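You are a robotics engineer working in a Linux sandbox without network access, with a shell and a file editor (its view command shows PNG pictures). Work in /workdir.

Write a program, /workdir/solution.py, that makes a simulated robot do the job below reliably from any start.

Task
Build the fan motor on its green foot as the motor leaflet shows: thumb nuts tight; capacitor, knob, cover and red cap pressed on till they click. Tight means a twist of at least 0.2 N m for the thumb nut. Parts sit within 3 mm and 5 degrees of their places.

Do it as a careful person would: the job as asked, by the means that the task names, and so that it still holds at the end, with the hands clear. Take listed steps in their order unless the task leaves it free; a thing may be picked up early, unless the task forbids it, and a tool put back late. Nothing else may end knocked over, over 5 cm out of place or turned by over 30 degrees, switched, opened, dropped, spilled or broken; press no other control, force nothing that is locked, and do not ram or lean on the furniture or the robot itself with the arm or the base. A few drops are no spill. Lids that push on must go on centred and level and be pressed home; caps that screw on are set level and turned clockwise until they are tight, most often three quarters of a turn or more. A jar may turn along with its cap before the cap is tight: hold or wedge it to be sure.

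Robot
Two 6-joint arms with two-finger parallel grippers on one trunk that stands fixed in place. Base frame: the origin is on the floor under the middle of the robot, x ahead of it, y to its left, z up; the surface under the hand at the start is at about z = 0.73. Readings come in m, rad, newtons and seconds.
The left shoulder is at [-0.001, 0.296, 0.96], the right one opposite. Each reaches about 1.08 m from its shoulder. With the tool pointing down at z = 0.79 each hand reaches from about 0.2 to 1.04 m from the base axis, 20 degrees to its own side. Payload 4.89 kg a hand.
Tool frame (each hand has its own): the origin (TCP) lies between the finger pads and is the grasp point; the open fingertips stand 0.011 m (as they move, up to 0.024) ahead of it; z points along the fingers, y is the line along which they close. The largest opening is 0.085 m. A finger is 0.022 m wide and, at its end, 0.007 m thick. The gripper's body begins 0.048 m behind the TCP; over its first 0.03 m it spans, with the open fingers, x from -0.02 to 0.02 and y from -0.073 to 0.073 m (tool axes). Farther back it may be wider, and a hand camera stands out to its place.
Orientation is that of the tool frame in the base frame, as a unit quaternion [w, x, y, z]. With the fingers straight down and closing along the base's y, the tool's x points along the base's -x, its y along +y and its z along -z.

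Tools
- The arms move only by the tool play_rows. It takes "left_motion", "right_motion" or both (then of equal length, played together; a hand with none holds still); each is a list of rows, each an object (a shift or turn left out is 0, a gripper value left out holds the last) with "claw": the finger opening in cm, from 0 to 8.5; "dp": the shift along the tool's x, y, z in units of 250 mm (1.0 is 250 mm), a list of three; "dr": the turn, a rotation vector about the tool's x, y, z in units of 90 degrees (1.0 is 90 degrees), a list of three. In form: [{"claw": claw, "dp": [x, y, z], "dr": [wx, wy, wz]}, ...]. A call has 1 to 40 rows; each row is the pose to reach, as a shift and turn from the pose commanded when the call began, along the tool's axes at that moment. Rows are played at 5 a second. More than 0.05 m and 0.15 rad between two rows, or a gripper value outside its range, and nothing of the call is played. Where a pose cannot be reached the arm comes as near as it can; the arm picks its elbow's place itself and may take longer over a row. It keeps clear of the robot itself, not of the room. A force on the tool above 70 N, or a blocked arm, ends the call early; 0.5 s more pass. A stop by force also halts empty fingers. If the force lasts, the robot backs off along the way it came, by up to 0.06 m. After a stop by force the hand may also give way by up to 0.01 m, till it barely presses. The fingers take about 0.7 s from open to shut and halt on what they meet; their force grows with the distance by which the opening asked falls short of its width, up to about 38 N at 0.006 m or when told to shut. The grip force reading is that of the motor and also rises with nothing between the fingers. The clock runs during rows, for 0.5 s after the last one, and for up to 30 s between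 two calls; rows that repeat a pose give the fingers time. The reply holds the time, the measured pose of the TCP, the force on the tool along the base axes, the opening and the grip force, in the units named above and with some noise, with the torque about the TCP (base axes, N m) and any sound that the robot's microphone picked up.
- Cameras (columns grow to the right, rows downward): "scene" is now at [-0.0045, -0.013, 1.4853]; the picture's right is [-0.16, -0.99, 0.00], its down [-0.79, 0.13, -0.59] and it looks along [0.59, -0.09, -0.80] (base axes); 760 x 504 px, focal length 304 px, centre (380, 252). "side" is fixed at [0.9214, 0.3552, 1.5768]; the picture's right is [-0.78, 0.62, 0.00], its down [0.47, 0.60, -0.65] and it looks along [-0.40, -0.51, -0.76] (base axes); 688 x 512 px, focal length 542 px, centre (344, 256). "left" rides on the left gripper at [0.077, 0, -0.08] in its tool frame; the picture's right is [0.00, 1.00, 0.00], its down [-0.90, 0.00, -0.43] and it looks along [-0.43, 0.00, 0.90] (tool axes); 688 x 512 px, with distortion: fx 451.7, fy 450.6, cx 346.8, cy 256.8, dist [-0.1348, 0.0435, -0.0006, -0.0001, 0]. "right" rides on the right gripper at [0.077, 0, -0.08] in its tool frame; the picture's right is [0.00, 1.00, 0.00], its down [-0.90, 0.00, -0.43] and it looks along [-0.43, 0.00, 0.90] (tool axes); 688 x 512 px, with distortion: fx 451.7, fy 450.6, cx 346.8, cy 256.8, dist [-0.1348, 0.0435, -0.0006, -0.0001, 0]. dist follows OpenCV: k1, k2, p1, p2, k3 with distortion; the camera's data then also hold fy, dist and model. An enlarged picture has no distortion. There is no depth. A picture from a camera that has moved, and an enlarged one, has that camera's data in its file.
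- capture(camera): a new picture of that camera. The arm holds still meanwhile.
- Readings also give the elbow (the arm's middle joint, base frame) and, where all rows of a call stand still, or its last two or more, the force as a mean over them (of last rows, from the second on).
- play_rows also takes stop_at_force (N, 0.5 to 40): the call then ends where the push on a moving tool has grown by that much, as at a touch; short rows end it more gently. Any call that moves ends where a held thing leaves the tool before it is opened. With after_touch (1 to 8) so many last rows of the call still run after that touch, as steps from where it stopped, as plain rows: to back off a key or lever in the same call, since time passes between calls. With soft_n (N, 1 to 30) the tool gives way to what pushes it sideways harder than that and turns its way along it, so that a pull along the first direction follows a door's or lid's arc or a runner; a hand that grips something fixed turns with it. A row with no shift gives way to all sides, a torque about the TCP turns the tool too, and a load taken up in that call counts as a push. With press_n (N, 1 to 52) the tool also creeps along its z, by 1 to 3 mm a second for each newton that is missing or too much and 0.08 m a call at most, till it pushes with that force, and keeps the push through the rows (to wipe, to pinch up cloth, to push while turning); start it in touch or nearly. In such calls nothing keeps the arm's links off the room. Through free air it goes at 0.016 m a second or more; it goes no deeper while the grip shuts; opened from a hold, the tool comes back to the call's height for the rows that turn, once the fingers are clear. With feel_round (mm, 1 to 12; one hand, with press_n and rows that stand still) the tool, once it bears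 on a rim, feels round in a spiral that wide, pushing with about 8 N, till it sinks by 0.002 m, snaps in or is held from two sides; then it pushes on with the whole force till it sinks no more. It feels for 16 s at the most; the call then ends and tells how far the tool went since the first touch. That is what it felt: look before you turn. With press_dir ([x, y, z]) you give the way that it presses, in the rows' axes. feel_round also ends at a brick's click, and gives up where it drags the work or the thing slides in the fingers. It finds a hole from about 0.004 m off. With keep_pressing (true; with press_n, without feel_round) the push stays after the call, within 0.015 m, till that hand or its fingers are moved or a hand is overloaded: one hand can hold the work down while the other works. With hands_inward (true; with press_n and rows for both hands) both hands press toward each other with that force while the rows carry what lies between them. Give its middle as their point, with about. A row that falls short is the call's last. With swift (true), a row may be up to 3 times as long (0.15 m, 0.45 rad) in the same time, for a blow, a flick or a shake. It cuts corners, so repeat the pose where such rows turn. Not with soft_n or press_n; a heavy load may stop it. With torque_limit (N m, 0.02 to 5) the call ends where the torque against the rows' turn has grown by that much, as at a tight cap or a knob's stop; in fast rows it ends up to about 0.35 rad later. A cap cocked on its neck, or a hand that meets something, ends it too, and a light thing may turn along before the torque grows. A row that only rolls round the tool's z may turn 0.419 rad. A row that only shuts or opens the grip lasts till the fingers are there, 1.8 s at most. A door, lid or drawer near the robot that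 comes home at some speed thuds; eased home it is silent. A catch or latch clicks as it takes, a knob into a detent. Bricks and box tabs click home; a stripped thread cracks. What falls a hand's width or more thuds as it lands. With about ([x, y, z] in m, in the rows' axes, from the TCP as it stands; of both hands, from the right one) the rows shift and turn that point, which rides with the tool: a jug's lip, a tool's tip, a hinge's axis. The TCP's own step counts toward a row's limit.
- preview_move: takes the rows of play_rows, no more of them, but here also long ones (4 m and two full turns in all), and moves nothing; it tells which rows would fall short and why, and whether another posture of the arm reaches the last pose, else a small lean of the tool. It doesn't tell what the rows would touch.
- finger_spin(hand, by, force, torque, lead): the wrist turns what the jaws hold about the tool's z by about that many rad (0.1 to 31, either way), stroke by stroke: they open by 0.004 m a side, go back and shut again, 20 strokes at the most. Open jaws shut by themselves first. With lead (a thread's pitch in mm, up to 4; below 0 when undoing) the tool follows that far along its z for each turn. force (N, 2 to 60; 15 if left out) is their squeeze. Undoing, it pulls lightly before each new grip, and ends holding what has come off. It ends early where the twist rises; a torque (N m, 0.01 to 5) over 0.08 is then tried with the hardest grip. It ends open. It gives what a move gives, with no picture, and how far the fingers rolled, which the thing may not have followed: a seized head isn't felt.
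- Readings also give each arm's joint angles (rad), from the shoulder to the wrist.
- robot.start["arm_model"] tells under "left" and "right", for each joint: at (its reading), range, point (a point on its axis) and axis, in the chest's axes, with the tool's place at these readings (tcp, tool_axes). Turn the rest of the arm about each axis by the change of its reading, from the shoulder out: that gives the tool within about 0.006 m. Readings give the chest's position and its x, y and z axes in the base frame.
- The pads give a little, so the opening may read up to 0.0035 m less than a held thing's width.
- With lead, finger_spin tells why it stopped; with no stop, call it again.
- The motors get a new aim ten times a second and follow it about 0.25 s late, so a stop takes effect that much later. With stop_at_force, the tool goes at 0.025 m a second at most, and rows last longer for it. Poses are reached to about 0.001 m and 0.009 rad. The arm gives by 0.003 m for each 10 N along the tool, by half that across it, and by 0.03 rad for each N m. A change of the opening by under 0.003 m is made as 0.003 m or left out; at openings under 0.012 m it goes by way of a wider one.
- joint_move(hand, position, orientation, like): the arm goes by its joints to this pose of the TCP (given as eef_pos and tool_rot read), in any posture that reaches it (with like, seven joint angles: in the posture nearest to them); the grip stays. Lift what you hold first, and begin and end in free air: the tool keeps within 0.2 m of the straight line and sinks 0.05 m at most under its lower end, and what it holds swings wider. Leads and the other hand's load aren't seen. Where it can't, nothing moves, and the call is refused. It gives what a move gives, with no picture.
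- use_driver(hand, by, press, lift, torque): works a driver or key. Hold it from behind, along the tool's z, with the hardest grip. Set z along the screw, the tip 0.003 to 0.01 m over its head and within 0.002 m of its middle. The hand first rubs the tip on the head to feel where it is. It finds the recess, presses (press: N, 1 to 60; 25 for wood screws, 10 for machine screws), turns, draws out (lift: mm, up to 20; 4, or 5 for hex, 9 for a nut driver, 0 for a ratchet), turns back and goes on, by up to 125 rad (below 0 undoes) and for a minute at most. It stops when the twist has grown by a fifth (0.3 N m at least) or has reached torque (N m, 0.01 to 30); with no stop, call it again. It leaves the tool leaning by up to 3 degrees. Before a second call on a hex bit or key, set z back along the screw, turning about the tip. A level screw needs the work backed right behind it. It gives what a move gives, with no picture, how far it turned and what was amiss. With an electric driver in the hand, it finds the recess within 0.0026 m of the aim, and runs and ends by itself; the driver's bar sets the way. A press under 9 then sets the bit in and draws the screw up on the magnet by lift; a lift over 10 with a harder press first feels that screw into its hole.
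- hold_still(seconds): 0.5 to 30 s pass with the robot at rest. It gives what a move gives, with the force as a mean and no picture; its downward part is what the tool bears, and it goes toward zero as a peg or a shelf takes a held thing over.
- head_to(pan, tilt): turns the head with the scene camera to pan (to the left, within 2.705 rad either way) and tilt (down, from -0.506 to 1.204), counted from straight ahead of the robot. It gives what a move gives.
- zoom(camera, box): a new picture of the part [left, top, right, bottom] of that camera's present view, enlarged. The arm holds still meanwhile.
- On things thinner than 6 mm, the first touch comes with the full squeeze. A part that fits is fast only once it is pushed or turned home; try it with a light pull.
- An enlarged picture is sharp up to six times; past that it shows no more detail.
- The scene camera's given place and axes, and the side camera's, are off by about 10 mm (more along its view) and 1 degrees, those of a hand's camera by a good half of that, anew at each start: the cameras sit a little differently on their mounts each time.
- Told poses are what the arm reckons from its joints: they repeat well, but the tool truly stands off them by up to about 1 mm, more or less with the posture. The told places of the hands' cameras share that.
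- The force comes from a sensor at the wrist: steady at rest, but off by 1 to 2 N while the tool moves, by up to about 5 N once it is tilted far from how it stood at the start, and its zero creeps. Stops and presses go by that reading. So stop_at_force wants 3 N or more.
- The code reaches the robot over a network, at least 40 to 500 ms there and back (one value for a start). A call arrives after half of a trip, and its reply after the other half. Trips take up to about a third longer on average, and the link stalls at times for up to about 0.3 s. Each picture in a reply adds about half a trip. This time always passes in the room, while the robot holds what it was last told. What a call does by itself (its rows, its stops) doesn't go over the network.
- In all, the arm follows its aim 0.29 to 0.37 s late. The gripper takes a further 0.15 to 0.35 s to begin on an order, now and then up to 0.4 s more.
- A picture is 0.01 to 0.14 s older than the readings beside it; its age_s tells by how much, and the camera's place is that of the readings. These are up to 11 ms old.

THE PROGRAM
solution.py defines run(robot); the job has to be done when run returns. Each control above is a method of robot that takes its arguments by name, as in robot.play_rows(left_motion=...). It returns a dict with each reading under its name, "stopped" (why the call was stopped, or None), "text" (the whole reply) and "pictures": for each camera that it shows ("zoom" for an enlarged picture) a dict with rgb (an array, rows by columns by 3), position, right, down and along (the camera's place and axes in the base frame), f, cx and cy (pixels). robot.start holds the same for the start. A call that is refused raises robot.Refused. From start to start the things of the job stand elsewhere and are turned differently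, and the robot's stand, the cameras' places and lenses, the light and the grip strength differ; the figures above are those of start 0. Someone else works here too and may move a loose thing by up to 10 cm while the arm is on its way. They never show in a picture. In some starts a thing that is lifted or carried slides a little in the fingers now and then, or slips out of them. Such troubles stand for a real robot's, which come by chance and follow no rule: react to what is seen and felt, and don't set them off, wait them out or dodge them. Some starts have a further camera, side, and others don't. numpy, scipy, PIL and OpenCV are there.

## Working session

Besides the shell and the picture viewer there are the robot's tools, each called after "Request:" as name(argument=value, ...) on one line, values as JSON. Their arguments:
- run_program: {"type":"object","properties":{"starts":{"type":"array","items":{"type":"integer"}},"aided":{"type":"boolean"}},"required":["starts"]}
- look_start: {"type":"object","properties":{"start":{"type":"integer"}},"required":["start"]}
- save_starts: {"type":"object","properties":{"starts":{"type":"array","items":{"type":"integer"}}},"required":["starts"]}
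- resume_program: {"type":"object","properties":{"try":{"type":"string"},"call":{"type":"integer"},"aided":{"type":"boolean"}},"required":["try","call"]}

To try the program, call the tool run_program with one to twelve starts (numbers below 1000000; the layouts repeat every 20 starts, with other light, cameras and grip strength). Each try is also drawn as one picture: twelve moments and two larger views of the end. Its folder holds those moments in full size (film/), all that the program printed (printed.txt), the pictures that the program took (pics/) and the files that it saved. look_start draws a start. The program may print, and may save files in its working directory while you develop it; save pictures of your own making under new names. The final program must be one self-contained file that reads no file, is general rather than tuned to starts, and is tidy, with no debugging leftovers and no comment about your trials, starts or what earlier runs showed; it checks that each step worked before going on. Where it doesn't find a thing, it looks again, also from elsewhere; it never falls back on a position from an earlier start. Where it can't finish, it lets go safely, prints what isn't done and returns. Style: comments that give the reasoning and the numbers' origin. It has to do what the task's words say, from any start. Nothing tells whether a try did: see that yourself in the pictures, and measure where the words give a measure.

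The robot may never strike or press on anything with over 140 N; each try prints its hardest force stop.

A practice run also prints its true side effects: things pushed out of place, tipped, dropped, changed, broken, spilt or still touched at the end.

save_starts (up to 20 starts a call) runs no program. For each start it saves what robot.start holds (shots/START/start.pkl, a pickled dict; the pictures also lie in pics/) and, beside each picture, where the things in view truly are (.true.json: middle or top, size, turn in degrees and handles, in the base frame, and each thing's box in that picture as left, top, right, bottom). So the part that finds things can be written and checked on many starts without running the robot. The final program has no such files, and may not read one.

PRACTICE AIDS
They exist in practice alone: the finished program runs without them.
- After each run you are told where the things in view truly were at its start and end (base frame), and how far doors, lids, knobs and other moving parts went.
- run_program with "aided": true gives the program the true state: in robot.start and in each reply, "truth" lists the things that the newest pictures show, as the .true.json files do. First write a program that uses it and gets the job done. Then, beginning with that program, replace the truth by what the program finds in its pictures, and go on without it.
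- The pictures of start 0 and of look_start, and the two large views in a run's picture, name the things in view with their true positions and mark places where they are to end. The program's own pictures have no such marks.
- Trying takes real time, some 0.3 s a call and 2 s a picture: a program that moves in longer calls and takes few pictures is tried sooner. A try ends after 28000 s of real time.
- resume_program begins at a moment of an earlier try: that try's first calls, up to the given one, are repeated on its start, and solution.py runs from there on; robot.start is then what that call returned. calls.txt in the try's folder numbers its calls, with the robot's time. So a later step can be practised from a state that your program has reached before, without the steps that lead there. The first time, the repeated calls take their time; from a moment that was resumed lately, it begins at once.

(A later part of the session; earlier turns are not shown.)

```bash
cd /workdir; cat src/40_vision.py src/50_arm.py
```

```text
# ---------------------------------------------------------------------------------------------
# Pictures, and fitting shapes to them
# ---------------------------------------------------------------------------------------------

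class View:
    """An undistorted picture, its camera's frame (right, down, along) and what stands in the way."""

    def __init__(self, rgb, camera, f, centre, blockers=()):
        self.rgb, self.camera, self.f, self.centre = rgb, camera, f, np.array(centre, float)
        self.blockers = list(blockers)
        self.size = vec(rgb.shape[1], rgb.shape[0])
        self._slopes = {}

    def project(self, points):
        """Pixels and depths of points."""
        local = self.camera.inv()(points)
        depth = np.maximum(local[..., 2], 1)
        return local[..., :2] / depth[..., None] * self.f + self.centre, depth

    def ray(self, pixel):
        return self.camera.R @ vec(*(np.asarray(pixel) - self.centre) / self.f, 1)

    def locate(self, pixel, z):
        ray = self.ray(pixel)
        return self.camera.p + ray * (z - self.camera.p[2]) / ray[2]

    def inside(self, pixels, margin=3):
        return np.all((pixels > margin) & (pixels < self.size - 1 - margin), -1)

    def slopes(self, level):
        """Colour slopes of the picture halved level times, in units of a just clear edge."""
        if level not in self._slopes:
            image = self.rgb.astype(np.float32)
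            for _ in range(level):
                image = cv2.pyrDown(image)
            image = cv2.GaussianBlur(image, (0, 0), .8 if level == 0 else .5)
            gx, gy = (cv2.Sobel(image, cv2.CV_32F, *d, scale=1 / 8) for d in ((1, 0), (0, 1)))
            grain = np.median(np.sqrt(np.sum(gx[::3, ::3] ** 2 + gy[::3, ::3] ** 2, 2)))
            clear = np.float32(1.5 + 2 * grain)
            self._slopes[level] = gx / clear, gy / clear
        return self._slopes[level]

    def edges(self, shape, pose, blockers=(), every=1):
        """The visible edge points of a shape: places, pixels, normals in the picture, depths, weights."""
        eye = pose.inv()(self.camera.p)
        points, tangents, weights = shape.outline(eye, every)
        keep = ~shape.hides(points, eye, .3)
        points, tangents, weights = pose(points[keep]), tangents[keep] @ pose.R.T, weights[keep]
        pixels, depth = self.project(points)
        step = self.project(points + .1 * tangents)[0] - pixels
        # An edge that runs toward the camera shows only part of its length.
        weights = weights * np.minimum(np.linalg.norm(step, axis=1) * depth / self.f / .1, 1)
        keep = self.inside(pixels) & (depth > 20)
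        for other, where in [*self.blockers, *blockers]:
            back = where.inv()
            keep[keep] = ~other.hides(back(points[keep]), back(self.camera.p), -.2)
        normals = unit(step[:, ::-1] * [1, -1])
        return points[keep], pixels[keep], normals[keep], depth[keep], weights[keep]

    def response(self, level, pixels, normals):
        """At pixels (n, k, 2): the colour slope across edges, and how much it looks like such an edge."""
        at = (pixels / 2 ** level).astype(np.float32)
        gx, gy = (cv2.remap(g, at, None, cv2.INTER_LINEAR) for g in self.slopes(level))
        nx, ny = normals.astype(np.float32).T[:, :, None, None]
        across = np.einsum('nkc,nkc->nk', *[gx * nx + gy * ny] * 2)
        total = np.einsum('nkc,nkc->nk', gx, gx) + np.einsum('nkc,nkc->nk', gy, gy) + 1e-6
        return np.sqrt(across), across / (across + 1) * (across / total) ** 4

    def match(self, shape, pose, reach, blockers=(), every=1):
        """Looks up to reach mm to both sides of each edge point for the edge in the picture.

        Gives the points, the directions in space in which they should move, how far, the
        weights of the points and the quality of what was found (0 to 1).
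        """
        points, pixels, normals, depth, weights = self.edges(shape, pose, blockers, every)
        if len(points) < 4:
            return None
        span = max(reach * self.f / np.median(depth), 2.)
        level = int(np.clip(math.log2(span / 3.5), 0, 4))
        offsets = np.linspace(-1.15, 1.15, 21) * span
        slope, quality = self.response(level, pixels[:, None] + offsets[:, None] * normals[:, None], normals)
        peak = (slope[:, 1:-1] >= slope[:, :-2]) & (slope[:, 1:-1] > slope[:, 2:])
        merit = peak * (quality * slope ** .4 * np.exp(-1.5 * (offsets / span) ** 2))[:, 1:-1]
        row, best = np.arange(len(points)), merit.argmax(1) + 1
        left, middle, right = slope[row, best - 1], slope[row, best], slope[row, best + 1]
        between = np.clip((left - right) / 2 / np.minimum(left - 2 * middle + right, -1e-6), -.5, .5)
        miss = (offsets[best] + between * (offsets[1] - offsets[0])) * depth / self.f
        slant = np.sum(normals * (pixels - self.centre), 1) / self.f
        directions = np.column_stack([normals, -slant]) @ self.camera.R.T
        return points, directions, miss, weights, quality[row, best] * peak[row, best - 1]


def stiffness(shift, turn, frame=None):
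    """The weight of a belief about a pose, from its spreads along and about the frame's axes."""
    R = np.eye(3) if frame is None else frame
    weight = np.zeros((6, 6))
    for block, spread in ((slice(0, 3), shift), (slice(3, 6), turn)):
        weight[block, block] = R @ np.diag(np.ones(3) / np.square(spread)) @ R.T
    return weight


# Edges stand about 0.15 mm off the model (facets, light on roundings), alike over some 8 mm.
EDGE_WEIGHT = 1 / (8 * .15 ** 2)


def robust_solve(J, miss, weight, reach, prior, pull):
    """Least squares for J @ step = miss that ignores stray edges; prior ties step to pull."""
    step = np.zeros(J.shape[1])
    for width in (1., .6, .4, .3):
        w = weight / (1 + ((miss - J @ step) / max(width * reach, .15)) ** 2) ** 2
        # A coarse stage knows less than a fine one.
        w = w * EDGE_WEIGHT / max(1., reach) ** 2
        step = np.linalg.solve((J.T * w) @ J + prior, (J.T * w) @ miss + prior @ pull)
    return step


def fit(shape, pose, views, prior, reaches, blockers=(), anchor=None, pivot=(0, 0, 0), every=1):
    """Moves the pose till the shape's edges lie on those of the views.

    prior (see stiffness) ties the shape's point pivot and its axes to the pose anchor.
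    """
    anchor = anchor or pose
    for reach in reaches:
        found = [m for m in (v.match(shape, pose, reach, blockers, every) for v in views) if m]
        if not found:
            break
        points, directions, miss, weights, quality = (np.concatenate(c) for c in zip(*found))
        centre = pose(pivot)
        J = np.hstack([directions, np.cross(points - centre, directions)])
        pull = np.concatenate([anchor(pivot) - centre, rotvec(anchor.R @ pose.R.T)])
        step = robust_solve(J, miss, weights * quality, reach, prior, pull)
        pose = pose.turned(step[3:], centre).shifted(step[:3])
    return pose


def support(shape, pose, views, blockers=(), reach=.6):
    """The share of the shape's visible edges that the views show where the pose puts them."""
    shown, length = 0., 0.
    for view in views:
        found = view.match(shape, pose, reach, blockers)
        if found:
            _, _, miss, weights, quality = found
            tolerance = max(.7 * reach, 1.2 * norm(pose.p - view.camera.p) / view.f)
            shown += np.sum(weights * quality * np.exp(-(miss / tolerance) ** 2))
            length += np.sum(weights)
    # A few mm of edge match anything.
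    return shown / (length + 10)


# ---------------------------------------------------------------------------------------------
# The hands and arms
# ---------------------------------------------------------------------------------------------

DOWN = np.diag([-1., 1, -1])
CAMERA = Pose((77, 0, -80), np.column_stack([Y, vec(-.9026, 0, -.4305), vec(-.4305, 0, .9026)]))


def fingertip(opening):
    """How far the tips are ahead of the TCP: the fingers swing on links of 57.15 mm."""
    return math.sqrt(57.15 ** 2 - (opening / 2 - 5.4) ** 2) - 32.45


@functools.lru_cache(None)
def hand_shape(opening, body=True):
    """The fingers in the tool's frame at an opening in whole mm; with body, also palm, camera and wrist."""
    shape, tip, pad = Shape(), fingertip(opening), opening / 2
    for side in (-1, 1):
        shape.solid(Pose((0, side * (pad + 3.4), tip - 19)), (11, 3.4, 19))
        shape.solid(Pose((0, side * (pad + 10), tip - 24)), (11, 3.4, 18.6))
        # The joints of the linkage: two on the finger, the knuckle, and one on the body.
        inner, outer = vec(0, pad + 7.8, tip - 44.7), vec(0, pad + 25.7, tip - 51.2)
        knuckle = vec(0, 62 - .1 * (85 - opening) * (1 - opening / 42), -92 + .3 * (85 - opening))
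        for a, b, wide in ((inner, outer, 14), (outer, knuckle, 14), (inner, vec(0, 12.7, -76.6), 19.5)):
            a, b = a * [1, side, 1], b * [1, side, 1]
            shape.solid(Pose((a + b) / 2, rot(shortest_turn(Z, unit(a - b)))), (wide, 6, norm(a - b) / 2 + 4))
    if not body:
        return shape
    shape.solid(Pose((0, 0, -55)), (20, 22, 7)).solid(Pose((0, 0, -77)), (20, 50, 15))
    shape.solid(Pose((-45, 0, -100)), (12, 18, 20)).solid(Pose((62, 0, -106)), (25, 10, 12))
    shape.solid(CAMERA @ Pose((0, 0, -17)), (22, 17, 16))
    return shape.tube(39, -190, -84, top=None, bottom=None).tube(55, -320, -190, top=None, bottom=None)


@functools.lru_cache(None)
def hand_skin(opening):
    return hand_shape(opening).skin(20)


def lean_and_yaw(R):
    """Splits a tool's orientation into a lean from straight down and a turn about the vertical."""
    lean = shortest_turn(Z, -R[:, 2])
    return lean, Pose(R=R @ DOWN).yaw


class Arm:
    """One arm with its gripper and camera. aim is the commanded pose, pose the measured one."""

    def __init__(self, robot, side):
        self.robot, self.side, self.sign = robot, side, 1 if side == 'left' else -1
        self.base = vec(60, 420 * self.sign, 960)
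        self.read(robot.start)
        self.aim = self.pose
        self.mount = Pose()
        self.focal = 452.

    def read(self, reply):
        w, x, y, z = reply[self.side + '_tool_rot']
        self.pose = Pose(1000 * vec(*reply[self.side + '_eef_pos']), Rotation.from_quat([x, y, z, w]).as_matrix())
        self.force = vec(*reply[self.side + '_wrist_force'])
        self.torque = vec(*reply[self.side + '_torque'])
        self.opening = 1000 * reply[self.side + '_grip_width']
        self.stopped, self.text = reply.get('stopped'), reply.get('text', '')

    def twist(self, pose):
        """How far the last joint is from the middle of its range, which it can't pass beyond 3.05 rad."""
        out = pose.p - 250 * pose.axis - self.base
        # The wrist stands 110 to 130 mm beside the plane of the arm.
        return wrap(lean_and_yaw(pose.R)[1] - math.atan2(out[1], out[0]) - self.sign * 120 / norm(out[:2]))

    def path(self, start, goal, stride=45., swing=.13):
        """Poses along a straight line, turning the way that keeps the last joint in its range."""
        (lean0, yaw0), (lean1, yaw1) = lean_and_yaw(start.R), lean_and_yaw(goal.R)
        turn = self.twist(goal) - self.twist(start)
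        turn += wrap(yaw1 - yaw0 - turn)
        n = max(1, math.ceil(max(norm(goal.p - start.p) / stride, math.hypot(norm(lean1 - lean0), turn) / swing)))
        return [Pose(start.p + t * (goal.p - start.p), rot(lean0 + t * (lean1 - lean0)) @ rot(Z * (yaw0 + t * turn)) @ DOWN)
                for t in np.arange(1, n + 1) / n]

    def route(self, goals, **pace):
        return [pose for a, b in zip([self.aim, *goals], goals) for pose in self.path(a, b, **pace)]

    def rows(self, poses):
        steps = [self.aim.inv() @ pose for pose in poses]
        return [{'dp': (step.p / 250).tolist(), 'dr': (rotvec(step.R) / (PI / 2)).tolist()} for step in steps]

    def reaches(self, goals):
        rows = self.rows(self.route(goals, stride=400., swing=1.))
        return 'fall short' not in self.robot.preview_move(**{self.side + '_motion': rows})['text']

    def play(self, poses, opening=None, **options):
        """Plays the poses, in as many calls as they need; False if it was stopped or fell short."""
        while poses:
            # A row's turn counts from the call's start, so a call stays under half a turn.
            part = list(itertools.takewhile(lambda pose: norm(rotvec(self.aim.R.T @ pose.R)) < 2.9, poses[:40]))
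            poses, rows = poses[len(part):], self.rows(part)
            if opening is not None:
                rows = [{**row, 'claw': float(np.clip(opening, 0, 85)) / 10} for row in rows]
            self.read(self.robot.play_rows(**{self.side + '_motion': rows}, **options))
            if 'out of reach' in self.text or 'press_n' in options or 'soft_n' in options:
                self.aim = self.pose
                return not self.stopped and 'out of reach' not in self.text
            if self.stopped:
                way = [self.aim, *part]
                self.aim = min((pose for a, b in zip(way, part) for pose in self.path(a, b, .2, .003)),
                               key=lambda pose: norm(pose.p - self.pose.p) + 30 * norm(pose.R - self.pose.R))
                return False
            self.aim = part[-1]
        return True

    def move(self, *goals, opening=None, rest=1, stride=45., swing=.13, **options):
        poses = self.route(goals, stride=stride, swing=swing)
        return self.play(poses + poses[-1:] * rest, opening, **options)

    def toward(self, goal):
        """The aim that makes the measured pose come to goal, if its error stays as it is."""
        return Pose(self.aim.p + goal.p - self.pose.p, goal.R @ self.pose.R.T @ self.aim.R)

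    def grip(self, opening):
        self.play([self.aim] * 2, opening)

    def camera(self):
        return self.pose @ CAMERA @ self.mount

    def look(self, at=None, radius=None):
        """A picture; enlarged to a ball about a point, if one is given."""
        size = vec(688, 512)
        low, high = 0 * size, size
        if at is not None:
            local = self.camera().inv()(at)
            depth = max(local[2], 30)
            slope = local[:2] / depth
            half = np.clip(self.focal * radius / depth / size[1], 1 / 12, .5) * size
            # The box is given in the raw picture, which has barrel distortion.
            middle = np.clip(size / 2 + self.focal * slope * (1 - .12 * min(slope @ slope, 1)), half, size - half)
            low, high = middle - half, middle + half
        box = [int(v) for v in (*low, *high)]
        shot = self.robot.zoom(camera=self.side, box=box)['pictures']['zoom']
        u, _, vt = np.linalg.svd(np.column_stack([shot['right'], shot['down'], shot['along']]))
        told = Pose(1000 * np.asarray(shot['position']), u @ vt)
        view = View(shot['rgb'], told @ self.mount, shot['f'], (shot['cx'] - .5, shot['cy'] - .5),
                    [(hand_shape(round(self.opening), False), self.pose)])
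        view.told = told
        return view
```

```bash
cd /workdir; cat src/60_bench.py dev/harness.py dev/exp1.py dev/main.py
```

```text
# ---------------------------------------------------------------------------------------------
# What is where on the bench
# ---------------------------------------------------------------------------------------------

def spread_evenly(points, spacing):
    """One point of each cube of that size."""
    return points[np.unique(np.floor(points / spacing).astype(int) @ [1, 10 ** 4, 10 ** 8], return_index=True)[1]]


class Thing:
    def __init__(self, kind, pose):
        self.kind, self.pose, self.built = kind, pose, False

    @property
    def middle(self):
        return self.pose(self.kind.middle)


class Bench:
    """The foot, the parts, and points on whatever else stands on the table."""

    def __init__(self):
        self.foot, self.things, self.clutter = None, [], np.zeros((0, 3))

    def blockers(self, near, without=None):
        """The shapes that may hide something at a point."""
        return [(FOOT, self.foot)] * (without is not FOOT and norm(self.foot.p - near) < 250) + [
            (thing.kind.shape, thing.pose) for thing in self.things
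            if thing is not without and norm(thing.middle - near) < thing.kind.radius + 110]

    def cloud(self, without=None):
        return np.vstack([self.clutter, self.foot(FOOT_SKIN),
                          *(thing.pose(thing.kind.skin) for thing in self.things if thing is not without)])

    def surroundings(self, near, without=None):
        """Points on everything that a hand working at a point could touch, the nearest the densest."""
        cloud = self.cloud(without)
        away = np.linalg.norm(cloud - near, axis=1)
        return np.vstack([spread_evenly(cloud[away < 70], 2.), spread_evenly(cloud[(away >= 70) & (away < 380)], 6.)])

    def headroom(self, points, without=None, margin=20.):
        """How far the points must be raised to pass over everything within margin of them."""
        cloud, cell = self.cloud(without), 5.
        heights = np.full((400, 400), TABLE, np.float32)

        def cells(p):
            return tuple(np.clip((p[:, :2] + [500, 1000]) / cell, 0, 399).astype(int).T)

        np.maximum.at(heights, cells(cloud), cloud[:, 2])
        size = 2 * round(margin / cell) + 1
        heights = cv2.dilate(heights, cv2.getStructuringElement(cv2.MORPH_ELLIPSE, (size, size)))
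        return float(np.max(heights[cells(points)] - points[:, 2]))


def clearance(tool, opening, cloud):
    """The gap between the hand and the points or the table."""
    opening = round(opening)
    local = tool.inv()(cloud)
    local = local[(abs(local[:, 0] - 25) < 105) & (abs(local[:, 1]) < 95) & (local[:, 2] < 45)]
    return min(hand_shape(opening).distance(local), tool(hand_skin(opening))[:, 2].min() - TABLE)


def calibrate(views, foot, mount, reaches):
    """Fits the foot's place and the error of a hand camera's mount to views from several sides.

    Each view may also shift a little by itself, as the arm stands off its told pose.
    """
    first, shifts = foot, np.zeros((len(views), 3))
    # The foot stands level on the table; a mount is off by about 6 mm and 0.6 degrees.
    prior = np.diag(1 / np.square([30, 30, .5, 1e-4, 1e-4, .3] + [6] * 3 + [.012] * 3 + [.3] * shifts.size))
    for reach in reaches:
        rows, misses, weights = [], [], []
        for i, view in enumerate(views):
            view.camera = (view.told @ mount).shifted(shifts[i])
            found = view.match(FOOT, foot, reach)
            if found:
                points, directions, miss, weight, quality = found
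                own = np.zeros((len(points), shifts.size))
                own[:, 3 * i:3 * i + 3] = -directions
                R = view.camera.R
                rows.append(np.hstack([directions, np.cross(points - foot.p, directions), -directions @ R,
                                       -np.cross(points - view.camera.p, directions) @ R, own]))
                misses.append(miss)
                weights.append(weight * quality)
        pull = np.concatenate([vec(*first.p[:2], TABLE) - foot.p, rotvec(first.R @ foot.R.T),
                               -mount.p, -rotvec(mount.R), -shifts.ravel()])
        step = robust_solve(np.vstack(rows), np.concatenate(misses), np.concatenate(weights), reach, prior, pull)
        foot = foot.turned(step[3:6], foot.p).shifted(step[:3])
        mount = mount @ Pose(step[6:9], rot(step[9:12]))
        shifts += step[12:].reshape(-1, 3)
    return foot, mount


# ---- development harness ----
import pickle, time, os, json, traceback
np.set_printoptions(precision=2, suppress=True, linewidth=200)
LOG = open('log.txt', 'w')
T0 = time.time()
def log(*a): print(*a, file=LOG, flush=True)
def pz(P): return f'{P.p} lean {np.degrees(shortest_turn(Z, P.axis if P.axis[2] > -.3 else -P.axis))[:2]} yaw {math.degrees(P.yaw if P.axis[2] > -.3 else lean_and_yaw(P.R)[1]):.1f}'
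class Proxy:
    def __init__(s, robot, n=0): s.robot = robot; s.start = robot.start; s.Refused = robot.Refused; s.n = n; s.truth = robot.start.get('truth')
    def __getattr__(s, name):
        def call(**kw):
            t = time.time(); s.n += 1
            r = getattr(s.robot, name)(**kw)
            if r.get('truth'): s.truth = r['truth']
            opts = {k: v for k, v in kw.items() if not k.endswith('_motion')}
            line = f'#{s.n} [{time.time()-T0:.0f}s +{time.time()-t:.1f}] {name} {opts if name not in ("zoom",) else kw["camera"]}'
            for h in ('left', 'right'):
                if (h + '_motion' in kw or kw.get('hand') == h) and h + '_eef_pos' in r:
                    m = kw.get(h + '_motion', [{}])
                    line += f' {h[0].upper()} n={len(m)} claw={m[-1].get("claw", -1):.2f} t={r["time_s"]} p={np.array(r[h+"_eef_pos"])*1000} f={r[h+"_wrist_force"]} tq={r[h+"_torque"]} w={r[h+"_grip_width"]*1000:.1f} g={r[h+"_grasp_force"]}'
            if name not in ('zoom', 'capture'):
                extra = [l for l in r['text'].split('\n') if l and not l.startswith(('left_', 'right_', 'time_s', 'chest', 'head', 'left joints', 'right joints'))]
                if name == 'preview_move' and 'fall short' not in r['text']: extra = ['ok']
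                if extra: line += '\n       ' + ' | '.join(extra)[:420]
            log(line)
            return r
        return call
NDBG = [0]
def dbg(name, view, items, blockers=()):
    im = view.rgb.copy(); cols = [(0,255,0),(255,0,255),(0,255,255),(255,0,0),(0,0,255)]
    for k, (sh, po) in enumerate(items):
        for u, v in view.edges(sh, po, blockers)[1]: cv2.circle(im, (int(round(u*8)), int(round(v*8))), 6, cols[k % 5], -1, cv2.LINE_AA, 3)
    NDBG[0] += 1
    cv2.putText(im, f'{NDBG[0]} {name}', (5, 20), 0, .6, (255, 255, 255), 2)
    os.makedirs('dbg', exist_ok=True); cv2.imwrite(f'dbg/{NDBG[0]:03d}_{name.replace(" ", "_")}.jpg', im[..., ::-1])
KINDS_BY_NAME = {k.name: k for k in globals().values() if isinstance(k, Kind)}
def plain(P): return (P.p, P.R)
def save_state(job, tag):
    b = job.bench
    st = dict(n=job.robot.n, foot=plain(b.foot), clutter=b.clutter, things=[(t.kind.name, plain(t.pose), t.built) for t in b.things],
              arms=[(plain(a.mount), plain(a.aim)) for a in job.arms], extra=getattr(job, 'extra', None))
    pickle.dump(st, open(f'state_{tag}.pkl', 'wb')); log(f'== state {tag} after call {job.robot.n}')
def load_state(job, path):
    st = pickle.load(open(path, 'rb')); b = job.bench; job.robot.n = st['n']
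    b.foot = Pose(*st['foot']); b.clutter = st['clutter']; b.things = []
    for name, P, built in st['things']:
        t = Thing(KINDS_BY_NAME[name], Pose(*P)); t.built = built; b.things.append(t)
    for a, (m, aim) in zip(job.arms, st['arms']): a.mount = Pose(*m); a.aim = Pose(*aim)
    return st
# first physics trial on start 0, places typed in
class Job:
    def __init__(self, robot):
        self.robot = robot; self.arms = [Arm(robot, 'left'), Arm(robot, 'right')]; self.bench = Bench()
    def park(self, arm):
        self.travel(arm, Pose((420, 520 * arm.sign, 1150), DOWN))
    def travel(self, arm, goal, held=None, opening=None):
        own = hand_skin(round(min(arm.opening, 85)))
        if held: own = np.vstack([own, held[1](held[0].kind.skin[::7])])
        pts = np.vstack([p(own) for p in arm.path(arm.aim, goal, 15., .2)] + [arm.aim(own)])
        lift = self.bench.headroom(pts, held and held[0]) + 15
        goals = [arm.aim.shifted(Z * lift), goal.shifted(Z * lift), goal] if lift > 0 else [goal]
        return arm.move(*goals, opening=opening)
    def calibrate(self, arm):
        b = self.bench; views = []; at = b.foot((0, -40, 40))
        for yaw, pitch in ((-2.2, 0), (-1.1, -.4), (0, 0), (1.1, -.4), (2.2, 0))[::arm.sign]:
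            R = rot(Z * yaw) @ DOWN @ rot(Y * -pitch)
            tool = Pose(at - R @ CAMERA(Z * 240), R)
            self.travel(arm, tool); views.append(arm.look(at, 115))
        foot, arm.mount = calibrate(views, b.foot, Pose(), [10, 8, 6, 5, 4, 3, 2, 1.5, 1, .7, .5])
        log('calibrated', arm.side, pz(foot), arm.mount.p, np.degrees(rotvec(arm.mount.R)), support(FOOT, foot, views))
        dbg('cal', views[1], [(FOOT, foot)]); b.foot = foot
    def use(self, arm):
        other = self.arms[arm is self.arms[0]]
        if abs(other.aim.p[1]) < 500 or other.aim.p[2] < 1100: self.park(other)
    def plan(self, thing, step, arm, leans=(0,)):
        kind, b = thing.kind, self.bench
        seat = b.foot @ step.seat
        here, there = b.surroundings(thing.middle), b.surroundings(seat(kind.middle), thing)
        wide = min(kind.width + 2 * kind.room, 85); options = []
        for lean in leans:
          for rank, tip in enumerate(kind.tips):
            R = DOWN @ rot(Y * lean)
            hold = Pose(Z * (tip + 10 * abs(lean)) - R @ Z * (fingertip(kind.width) + (0 if not lean else -4)), R)
            def cost(tool, cloud, w):
                gap = min(clearance(tool, w, cloud), clearance(tool, kind.width + 2, cloud) if cloud is there else 9)
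                return (10 if gap < .5 else 0) + 2 / max(gap, .3) + .1 * arm.twist(tool) ** 2 + 5 * max(abs(arm.twist(tool)) - 2.5, 0) + 2 * angle_between(-tool.axis, Z) ** 2, gap
            spins = kind.sides
            if kind.period:
                pick = {s: cost(thing.pose @ upright((0, 0, 0), s) @ hold, here, wide) for s in spins}
                for s in sorted(pick, key=pick.get)[:4]:
                    h = upright((0, 0, 0), s) @ hold
                    for k in np.arange(0, 2 * PI - .01, kind.period):
                        S = seat @ upright((0, 0, 0), k); c = cost(S @ h, there, kind.width + 4)
                        options.append((pick[s][0] + c[0] + .2 * rank, h, S, pick[s][1], c[1]))
            else:
                pick = {s: cost(thing.pose @ upright((0, 0, 0), s) @ hold, here, wide) for s in spins}
                put = {s: cost(seat @ upright((0, 0, 0), s) @ hold, there, kind.width + 4) for s in spins}
                for s in sorted(pick, key=pick.get)[:4]:
                    for u in sorted(put, key=put.get)[:2]:
                        options.append((pick[s][0] + put[u][0] + .2 * rank, upright((0, 0, 0), s) @ hold, seat @ upright((0, 0, 0), u - s), pick[s][1], put[u][1]))
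        for c, h, S, g0, g1 in sorted(options, key=lambda o: o[0])[:10]:
            if arm.reaches([(thing.pose @ h).shifted(Z * 150), thing.pose @ h, (thing.pose @ h).shifted(Z * 150), (S @ h).shifted(Z * 100), S @ h]):
                log('plan', kind.name, 'cost %.2f gaps %.1f %.1f' % (c, g0, g1), 'pick', pz(thing.pose @ h), 'put', pz(S @ h)); return h, S
    def pick(self, arm, thing, hold):
        kind, b = thing.kind, self.bench; wide = min(kind.width + 2 * kind.room, 85)
        tool = thing.pose @ hold
        tips = tool(Z * fingertip(wide))[2]; back = (thing.pose(kind.skin)[:, 2].max() + 25 - tips) / -tool.axis[2]
        self.travel(arm, tool @ Pose(-Z * back), opening=wide)
        view = arm.look(thing.middle, kind.radius + 8); bl = b.blockers(thing.middle, thing)
        old = thing.pose
        prior = stiffness([3, 3, .3], [.005, .005, .1 if kind.period else 1e-4]) if thing.pose.tilt < .1 else stiffness([3, 3, .3], [.05, .05, .05])
        thing.pose = fit(kind.shape, old, [view], prior, [4, 3, 2, 1.5, 1, .7, .5], bl, pivot=kind.middle)
        log('seen', pz(thing.pose), 'moved', thing.pose.p - old.p, 'support %.2f' % support(kind.shape, thing.pose, [view], bl)); dbg('pick ' + kind.name, view, [(kind.shape, thing.pose)], bl)
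        tool = thing.pose @ hold
        arm.move(arm.toward(tool @ Pose(-Z * (back - 21))))
        ok = arm.move(arm.toward(tool), stop_at_force=6)
        log('at grasp: err', arm.pose.p - tool.p, ok)
        arm.grip(0)
        held = arm.pose.inv() @ thing.pose
        log('held y off %.2f' % held(Z * kind.band[1])[1], 'width', arm.opening)
        held = held.shifted(-Y * held(Z * kind.band[1])[1])
        arm.move(arm.aim.shifted(Z * 30))
        return held
    def sight(self, arm, thing, held, name):
        kind, b = thing.kind, self.bench
        now = arm.pose @ held
        view = arm.look(now(kind.middle), kind.radius + 10)
        prior = stiffness([1, .5, .5], [.01, .03, .03] , arm.pose.R)
        seen = max((fit(kind.shape, now.turned(now.axis * a, now.p), [view], prior, [3, 2, 1.5, 1, .7, .5, .4], pivot=kind.middle) for a in ((0, -.12, .12, -.24, .24, -.36, .36) if kind.period else (0,))), key=lambda P: support(kind.shape, P, [view]))
        new = arm.pose.inv() @ seen
        log('in hand: shift', new.p - held.p, 'turn', np.degrees(rotvec(new.R @ held.R.T)), 'support %.2f' % support(kind.shape, seen, [view])); dbg(name + kind.name, view, [(kind.shape, seen)])
        return new
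    def sight_foot(self, arm, thing, held):
        b = self.bench; thing.pose = arm.pose @ held
        view = arm.look(); bl = b.blockers(b.foot.p, FOOT)
        seen = fit(FOOT, b.foot, [view], stiffness([2, 2, .1], [1e-4, 1e-4, .02]), [2, 1.5, 1, .7, .5], bl)
        log('foot: shift', seen.p - b.foot.p, 'turn %.2f' % math.degrees(seen.yaw - b.foot.yaw), 'support %.2f' % support(FOOT, seen, [view], bl)); dbg('foot', view, [(FOOT, seen)] + [(t.kind.shape, t.pose) for t in b.things if t.built], bl)
        b.foot = seen
    def place(self, arm, thing, held, step, seat):
        kind, b = thing.kind, self.bench; rel = b.foot.inv() @ seat
        goal = lambda up: (b.foot @ rel).shifted(Z * up) @ held.inv()
        self.travel(arm, goal(step.entry + 8), (thing, held))
        held = self.sight(arm, thing, held, 'held ')
        self.sight_foot(arm, thing, held)
        arm.move(arm.toward(goal(step.entry + 3)))
        log('over entry: err', arm.pose.p - goal(step.entry + 3).p)
        ok = arm.move(arm.toward(goal(-2)), stop_at_force=6)
        up = (b.foot @ rel).inv()((arm.pose @ held).p)
        log('down: ok', ok, 'part rel. seat', up, 'force', arm.force)
        return held, up
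    def release(self, arm, thing, held, step, seat):
        kind, b = thing.kind, self.bench
        arm.grip(kind.width + 2 * min(kind.room, 3)); thing.pose = seat; thing.built = True
        tips = arm.pose(Z * fingertip(kind.width))[2]
        arm.move(arm.aim @ Pose(-Z * 30), (arm.aim @ Pose(-Z * 30)).shifted(Z * (max(TABLE + 160, seat.p[2] + kind.height + 30) - tips - 25)))
        view = arm.look(thing.middle, kind.radius + 25); bl = b.blockers(thing.middle, thing)
        seen = fit(kind.shape, seat, [view], stiffness([.5, .5, 5], [.03, .03, .03]), [4, 3, 2, 1.5, 1, .7, .5], bl)
        log('after: rel. seat', seat.inv()(seen.p), 'tilt %.1f' % math.degrees(seen.tilt), 'support %.2f' % support(kind.shape, seen, [view], bl)); dbg('built ' + kind.name, view, [(kind.shape, seen)], bl)
def seeds(job):
    b = job.bench; rad = math.radians; a = heading(rad(67 - 90))
    b.foot = upright((561, -59.5, 730))
    for k, p, yaw in ((BLACK, (391, 2, 730), -116), (BEARING, (646, -306, 740), 0), (BEARING, (689, -151, 730), 0), (STATOR, (425.8, 189.5, 730), -96.6), (ROTOR, (662, -29, 730), 0), (SLEEVE, (454, -495, 730), 0),
        (SILVER, (531, 122, 730), -5), (COLLAR, (420, -166, 730), 0), (FAN, (664.8, 180.4, 730), 52.8), (TERMINAL, (740, -474, 730), 2), (NUT, (429, -88, 730), 0), (NUT, (363, -311, 730), 0), (NUT, (511, -289, 740), 0), (NUT, (831, -439, 730), 0),
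        (CAP, (724.5, -425.4, 730), 0), (KNOB, (591.7, -500.5, 730), 0), (COVER, (385, -382.2, 730), 102)):
        b.things.append(Thing(k, upright(p, rad(yaw))))
    b.things.append(Thing(CAPACITOR, Pose((333.1, -235.6, 742.3), rot(shortest_turn(Z, a)))))
    b.clutter = upright((645, 52, 730))(Shape().box(64, 64, 0, 30).skin())
def one(job, i, leans=(0,)):
    b = job.bench; step = STEPS[i]; save_state(job, i)
    thing = min((t for t in b.things if t.kind is step.kind and not t.built), key=lambda t: norm(t.middle - b.foot.p))
    arm = job.arms[int(thing.middle[1] < -70)]; job.use(arm)
    hold, seat = job.plan(thing, step, arm, leans)
    held = job.pick(arm, thing, hold)
    rel = b.foot.inv() @ seat
    held, up = job.place(arm, thing, held, step, seat)
    return arm, thing, held, step, rel, up
def roll(arm, by, down=0, pace=.4, **kw):
    n = math.ceil(abs(by) / pace); a = arm.aim
    poses = [a @ Pose(Z * down * t, rot(Z * by * t)) for t in np.arange(1, n + 1) / n]
    ok = arm.play(poses, **kw); log('  twist', round(arm.twist(arm.pose), 3), pz(arm.pose)); return ok
def press(job, arm, held, rel):
    b = job.bench
    for f in (12, 20, 32):
        ok = arm.move(arm.aim.shifted(-Z * 22), stop_at_force=f)
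        log('  pressed', f, (b.foot @ rel).inv()((arm.pose @ held).p))
        if 'click' in arm.text: break
def run(robot):
    job = Job(Proxy(robot)); load_state(job, '/workdir/runs/010_start0/state_nut.pkl'); b = job.bench; arm = job.arms[1]; job.robot.n = 209; arm.aim = arm.pose
    try:
        nut = min((t for t in b.things if t.kind is NUT), key=lambda t: norm(t.middle - b.foot.p))
        job.release(arm, nut, None, STEPS[7], b.foot @ STEPS[7].seat)
        for i in range(11, 18):
            arm, thing, held, step, rel, up = one(job, i, (-.8, -.65, .65, .8) if i == 12 else (0,))
            if step.finish == 'click':
                press(job, arm, held, rel); job.sight(arm, thing, held, 'pressed ')
            job.release(arm, thing, held, step, b.foot @ rel)
        save_state(job, 'end')
    except Exception: log(traceback.format_exc())
```

View /workdir/start0/pics/000_scene.png

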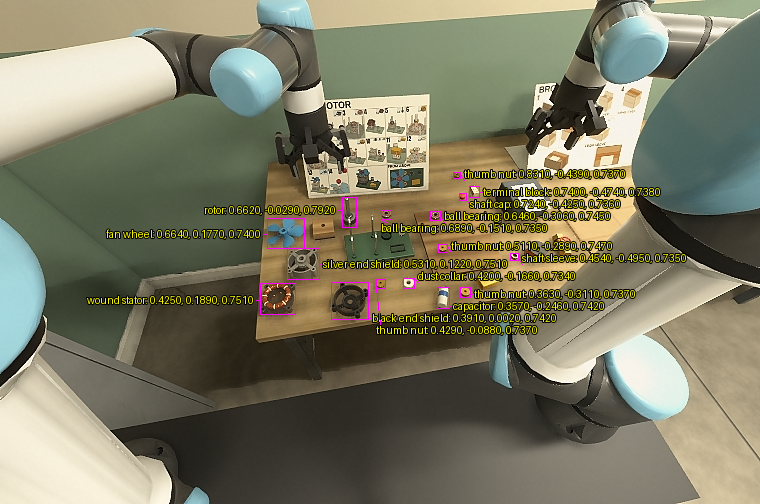

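View /workdir/pics/sheet2.png

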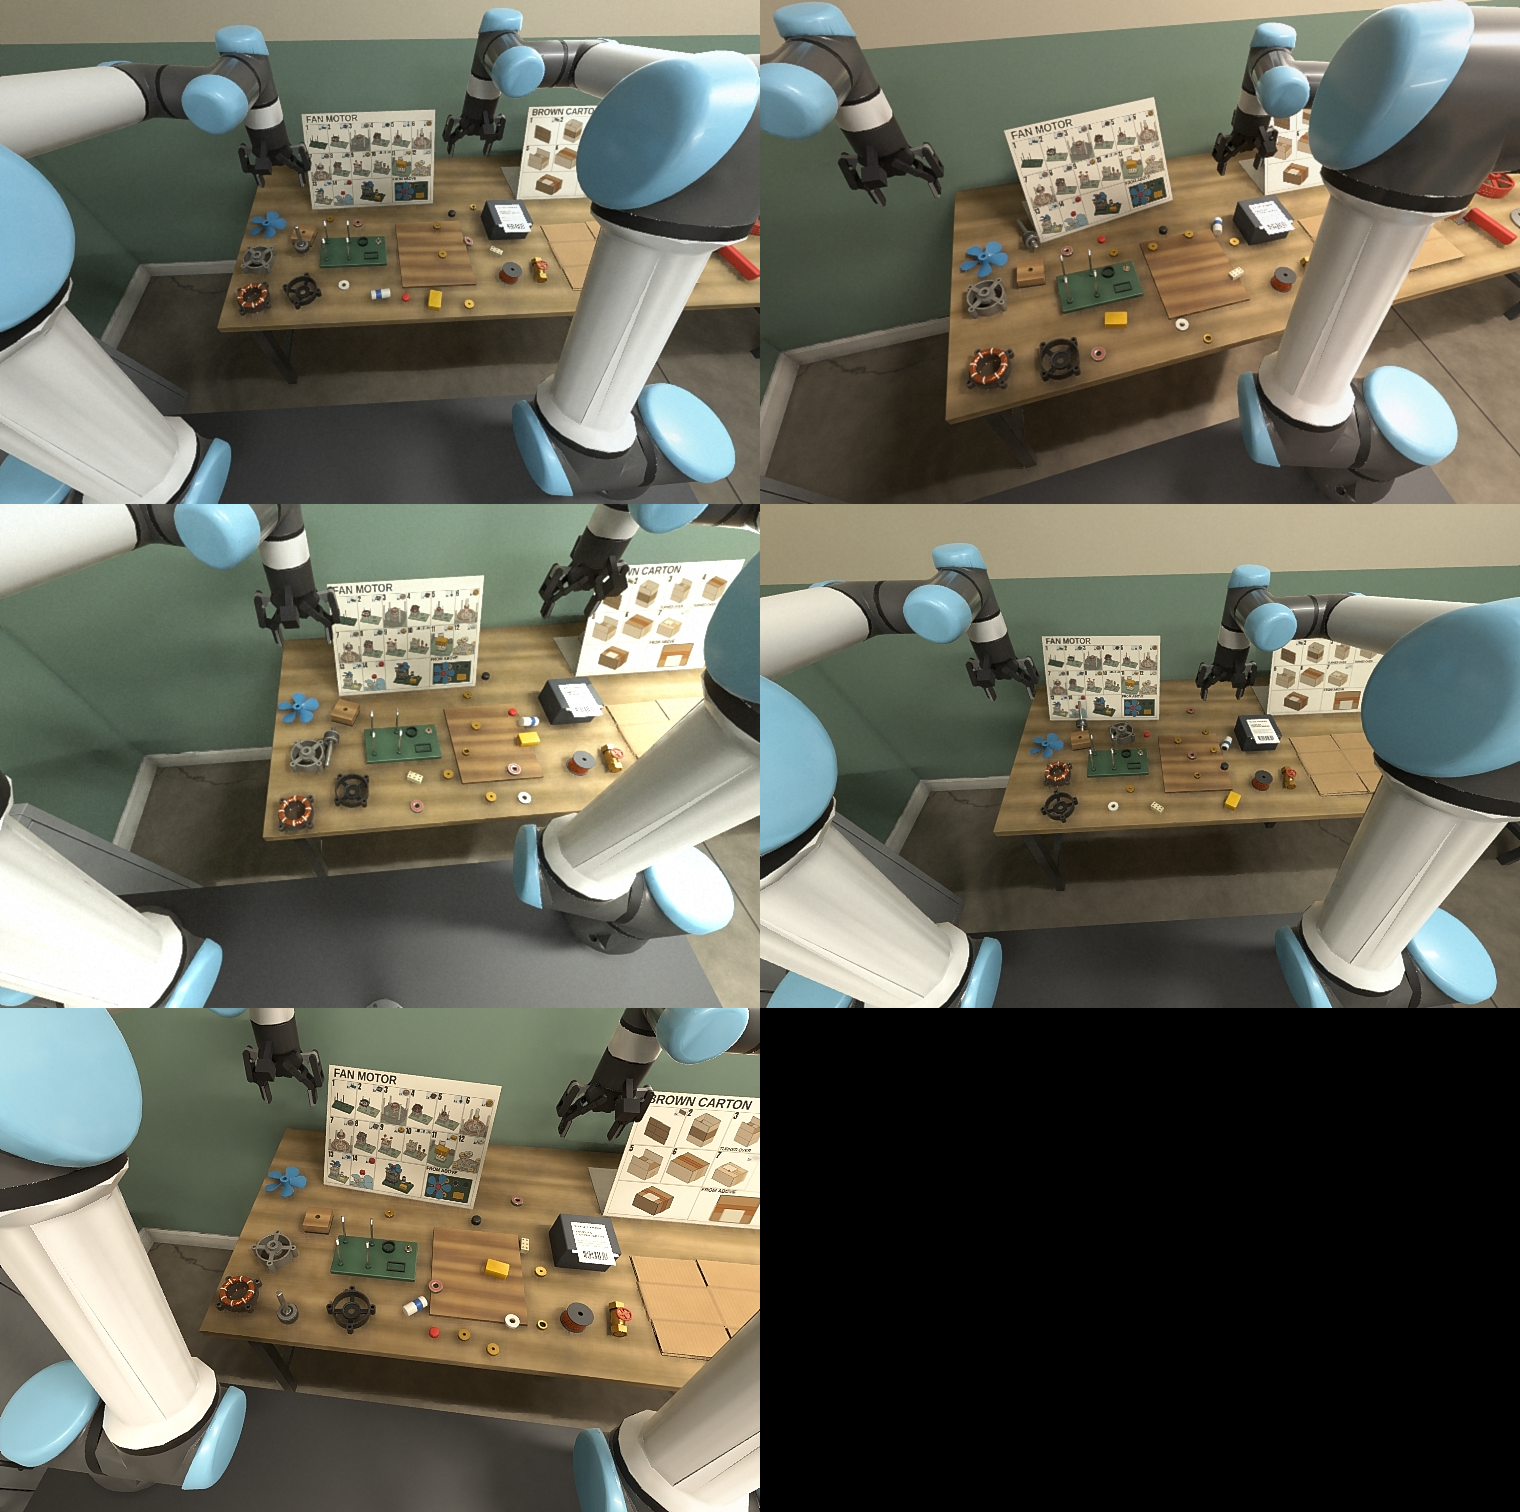

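```bash
cd /workdir; ls runs shots/0 shots/0/pics; cat shots/0/pics/*scene.true.json | head -60; cat dev/vtools.py dev/dv.py; ls runs/013_start0 runs/002* | head -40
```

```text
runs:
002_start1
003_start1
004_start1
005_start0
006_start0
007_start3
008_start0
009_start0
010_start0
011_start0
012_start0
013_start0

shots/0:
pics
start.pkl

shots/0/pics:
000_left.json
000_left.png
000_left.true.json
000_right.json
000_right.png
000_right.true.json
000_scene.json
000_scene.png
000_scene.true.json
000_side.json
000_side.png
000_side.true.json
{"time_s": 0.0, "things": [{"name": "black end shield", "centre": [0.391, 0.002, 0.742], "size": [0.084, 0.084, 0.024], "yaw": -116.0, "tilt": 0, "foot_top_z": [0.73, 0.754], "box": [331, 282, 368, 319]}, {"name": "ball bearing", "centre": [0.646, -0.306, 0.745], "size": [0.032, 0.032, 0.01], "yaw": -15.0, "tilt": 0, "foot_top_z": [0.74, 0.75], "box": [430, 211, 440, 220]}, {"name": "wound stator", "centre": [0.425, 0.189, 0.751], "size": [0.081, 0.081, 0.042], "yaw": -97.0, "tilt": 0, "foot_top_z": [0.73, 0.772], "box": [260, 283, 295, 314]}, {"name": "rotor", "centre": [0.662, -0.029, 0.792], "size": [0.044, 0.042, 0.125], "yaw": 30.0, "tilt": 0, "foot_top_z": [0.73, 0.855], "box": [342, 197, 356, 227]}, {"name": "shaft sleeve", "centre": [0.454, -0.495, 0.735], "size": [0.02, 0.02, 0.01], "yaw": -92.0, "tilt": 0, "foot_top_z": [0.73, 0.74], "box": [510, 253, 518, 260]}, {"name": "ball bearing", "centre": [0.689, -0.151, 0.735], "size": [0.032, 0.032, 0.01], "yaw": -7.0, "tilt": 0, "foot_top_z": [0.73, 0.74], "box": [381, 210, 391, 219]}, {"name": "silver end shield", "centre": [0.531, 0.122, 0.751], "size": [0.084, 0.084, 0.042], "yaw": -5.0, "tilt": 0, "foot_top_z": [0.73, 0.772], "box": [287, 248, 319, 279]}, {"name": "dust collar",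 "centre": [0.42, -0.166, 0.734], "size": [0.03, 0.03, 0.008], "yaw": 48.0, "tilt": 0, "foot_top_z": [0.73, 0.738], "box": [403, 278, 414, 288]}, {"name": "fan wheel", "centre": [0.664, 0.177, 0.74], "size": [0.113, 0.119, 0.02], "yaw": -91.0, "tilt": 0, "foot_top_z": [0.73, 0.75], "box": [267, 218, 304, 248]}, {"name": "terminal block", "centre": [0.74, -0.474, 0.738], "size": [0.036, 0.018, 0.016], "yaw": -178.0, "tilt": 0, "foot_top_z": [0.73, 0.746], "box": [469, 186, 479, 197]}, {"name": "thumb nut", "centre": [0.429, -0.088, 0.737], "size": [0.025, 0.025, 0.014], "yaw": 128.0, "tilt": 0, "foot_top_z": [0.73, 0.744], "box": [376, 279, 385, 288]}, {"name": "thumb nut", "centre": [0.363, -0.311, 0.737], "size": [0.025, 0.025, 0.014], "yaw": -105.0, "tilt": 0, "foot_top_z": [0.73, 0.744], "box": [460, 287, 470, 297]}, {"name": "thumb nut", "centre": [0.511, -0.289, 0.747], "size": [0.025, 0.025, 0.014], "yaw": -77.0, "tilt": 0, "foot_top_z": [0.74, 0.754], "box": [438, 244, 447, 252]}, {"name": "thumb nut", "centre": [0.831, -0.439, 0.737], "size": [0.025, 0.025, 0.014], "yaw": 180.0, "tilt": 0, "foot_top_z": [0.73, 0.744], "box": [453, 172, 460, 178]}, {"name": "shaft cap", "centre": [0.724, -0.425, 0.736], "size": [0.022, 0.022, 0.013], "yaw": -126.0, "tilt": 0, "foot_top_z": [0.73, 0.743], "box": [459, 193, 466, 200]}, {"name": "capacitor", "centre": [0.357, -0.246, 0.742], "size": [0.025, 0.024, 0.052], "yaw": 67.0, "tilt": 90, "foot_top_z": [0.73, 0.754], "box": [437, 287, 449, 308]}]}import sys,pickle,glob,json,os,time
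def load_src(*names):
    g={}
    for f in sorted(glob.glob('/workdir/src/*.py')):
        if not names or any(os.path.basename(f).startswith(n) for n in names):
            exec(compile(open(f).read(),f,'exec'),g)
    return g
def draw(view,items,blockers=(),scale=1):
    import cv2,numpy as np
    im=cv2.resize(view.rgb,None,fx=scale,fy=scale,interpolation=cv2.INTER_CUBIC) if scale!=1 else view.rgb.copy()
    cols=[(0,255,0),(255,0,255),(0,255,255),(255,0,0),(0,0,255)]
    for k,(sh,po) in enumerate(items):
        _,px,_,_,w=view.edges(sh,po,blockers)
        for u,v in (px+.5)*scale-.5: cv2.circle(im,(int(round(u*8)),int(round(v*8))),7,cols[k%5],-1,cv2.LINE_AA,3)
    return im
def sheet(ims,name,cols=2,size=None):
    import cv2,numpy as np
    size=size or (ims[0].shape[1],ims[0].shape[0])
    ims=[cv2.resize(i,size,interpolation=cv2.INTER_AREA) for i in ims]
    while len(ims)%cols: ims.append(ims[0]*0)
    cv2.imwrite('/workdir/pics/'+name+'.png',np.vstack([np.hstack(ims[i:i+cols]) for i in range(0,len(ims),cols)])[...,::-1])
import sys,glob,cv2,numpy as np,os
# dv.py [run] a b c-d ... : contact sheet of dbg pictures
args=sys.argv[1:]
run=sorted(glob.glob('/workdir/runs/*'))[-1]
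if args and args[0].startswith('r'): run=glob.glob('/workdir/runs/%03d_*'%int(args[0][1:]))[0];args=args[1:]
fs=sorted(glob.glob(run+'/dbg/*'))
if not args: print(' '.join(os.path.basename(f)[:-4] for f in fs));sys.exit()
sel=[]
for a in args:
    if a[0].isdigit():
        lo,_,hi=a.partition('-');sel+=[f for f in fs if int(lo)<=int(os.path.basename(f)[:3])<=int(hi or lo)]
    elif a[0]=='-': sel+=fs[int(a):]
    else: sel+=[f for f in fs if a in os.path.basename(f)]
cols=2 if len(sel)<=4 else 3 if len(sel)<=9 else 4
size={2:(688,512),3:(500,372),4:(380,283)}[cols]
ims=[cv2.resize(cv2.imread(f),size,interpolation=cv2.INTER_AREA) for f in sel]
while len(ims)%cols: ims.append(ims[0]*0)
cv2.imwrite('/workdir/pics/t.png',np.vstack([np.hstack(ims[i:i+cols]) for i in range(0,len(ims),cols)]))
runs/002_start1:
pics

runs/013_start0:
calls.txt
dbg
film
film.png
log.txt
pics
printed.txt
solution.py
state_11.pkl
state_12.pkl
state_13.pkl
state_14.pkl
state_15.pkl
state_16.pkl
state_17.pkl
state_end.pkl
```

```bash
cd /workdir; python - <<'E'
import pickle,json,glob,numpy as np
np.set_printoptions(precision=0,suppress=True,linewidth=200)
for s in range(20):
    st=pickle.load(open(f'shots/{s}/start.pkl','rb'))
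    P=[];names=set()
    for f in glob.glob(f'shots/{s}/pics/*.true.json'):
        for t in json.load(open(f))['things']:
            names.add(t['name'])
            if 'centre' in t and not any(k in t['name'] for k in('leaflet','printer','spool','valve')): P.append(t['centre'])
    P=np.array(P)*1000
    print(s,P.min(0)[:2],P.max(0)[:2],np.array(st['left_eef_pos'])*1000,np.array(st['right_eef_pos'])*1000,round(st['pictures']['left']['f']),round(st['pictures']['right']['f']), len(names))
print(names)
print(st.keys()); print({k:v for k,v in st['pictures']['left'].items() if k!='rgb'})
print(st['text'][:1500])
E
```

```text
0 [ 357. -495.] [831. 189.] [ 560.   25. 1044.] [ 541. -508. 1049.] 452 452 12
1 [ 242. -307.] [579. 343.] [ 634.  259. 1021.] [ 696. -281.  992.] 452 452 12
2 [ 437. -395.] [784. 300.] [530. 182. 983.] [ 502. -249. 1057.] 452 452 12
3 [ 357. -448.] [814. 243.] [ 658.  223. 1070.] [ 638. -358.  997.] 452 452 12
4 [ 370. -455.] [793. 175.] [ 561.  -10. 1061.] [ 586. -450. 1016.] 452 452 12
5 [ 368. -299.] [836. 332.] [ 621.  164. 1040.] [ 643. -405.  996.] 452 452 12
6 [ 378. -358.] [798. 316.] [ 599.  233. 1039.] [ 622. -164.  972.] 452 452 12
7 [ 317. -455.] [702. 225.] [623. 132. 984.] [ 606. -529. 1072.] 452 452 12
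8 [ 195. -361.] [648. 312.] [ 520.  407. 1051.] [ 555.  -80. 1060.] 452 452 12
9 [ 416. -418.] [777. 235.] [ 593.  209. 1029.] [ 637. -400. 1060.] 452 452 12
10 [ 410. -391.] [790. 324.] [ 598.  194. 1023.] [ 712. -272. 1015.] 452 452 12
11 [ 353. -496.] [777. 166.] [ 628.  218. 1045.] [ 641. -473.  972.] 452 452 12
12 [ 322. -467.] [669. 186.] [ 552.   97. 1062.] [ 582. -441. 1067.] 452 452 12
13 [ 476. -338.] [918. 294.] [ 608.  279. 1064.] [ 646. -248. 1011.] 452 452 12
14 [ 310. -296.] [747. 382.] [ 672.  288. 1041.] [ 660. -305. 1023.] 452 452 12
15 [ 311. -352.] [667. 262.] [ 556.   69. 1051.] [ 686. -370. 1053.] 452 452 12
16 [ 329. -547.] [719. 174.] [640.  92. 976.] [ 660. -350.  996.] 452 452 12
17 [ 390. -378.] [761. 322.] [ 527.  191. 1010.] [ 737. -328.  977.] 452 452 12
18 [ 367. -340.] [708. 362.] [539. 288. 971.] [ 592. -180. 1029.] 452 452 12
19 [ 250. -526.] [631. 176.] [ 559.   35. 1023.] [ 514. -512. 1076.] 452 452 12
{'capacitor', 'wound stator', 'rotor', 'shaft sleeve', 'terminal block', 'black end shield', 'silver end shield', 'ball bearing', 'dust collar', 'thumb nut', 'shaft cap', 'fan wheel'}
dict_keys(['stopped', 'text', 'time_s', 'left_eef_pos', 'left_tool_rot', 'left_wrist_force', 'left_torque', 'left_grip_width', 'left_grasp_force', 'left_joint angles', 'left_elbow', 'right_eef_pos', 'right_tool_rot', 'right_wrist_force', 'right_torque', 'right_grip_width', 'right_grasp_force', 'right_joint angles', 'right_elbow', 'chest position', 'chest axes', 'head pan, tilt', 'pictures', 'arm_model'])
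{'position': array([0., 0., 1.]), 'right': array([-0.,  1., -0.]), 'down': array([1., 0., 0.]), 'along': array([ 0., -0., -1.]), 'f': 451.7, 'cx': 346.8, 'cy': 256.8, 'fy': 450.6, 'dist': array([-0.,  0., -0., -0.,  0.]), 'model': 'radial', 'age_s': 0.041}
time_s: 0.0
left_eef_pos: [0.5594, 0.0346, 1.0233]
left_tool_rot: [0.0, -0.001, 1.0, 0.0]
left_wrist_force: [0.0, 0.0, 0.0]
left_torque: [0.0, 0.0, 0.0]
left_grip_width: 0.0853
left_grasp_force: 0.1
left_joint angles: [0.443, 0.328, 0.0, 1.492, 1.82, 1.571, 0.443]
left_elbow: [0.1811, 0.3549, 1.3618]
right_eef_pos: [0.514, -0.5122, 1.0765]
right_tool_rot: [0.0, 0.0, 1.0, 0.0]
right_wrist_force: [0.0, 0.0, 0.0]
right_torque: [0.0, 0.0, 0.0]
right_grip_width: 0.0853
right_grasp_force: 0.0
right_joint angles: [-0.494, -0.103, 0.0, 1.838, 1.737, 1.571, -0.496]
right_elbow: [0.025, -0.393, 1.3829]
chest position: [-0.0001, 0.0001, 0.9601]
chest axes: [[1.0, 0.0004, 0.0], [-0.0004, 1.0, 0.0], [0.0, 0.0, 1.0]]
head pan, tilt: [-0.209, 1.004]
```

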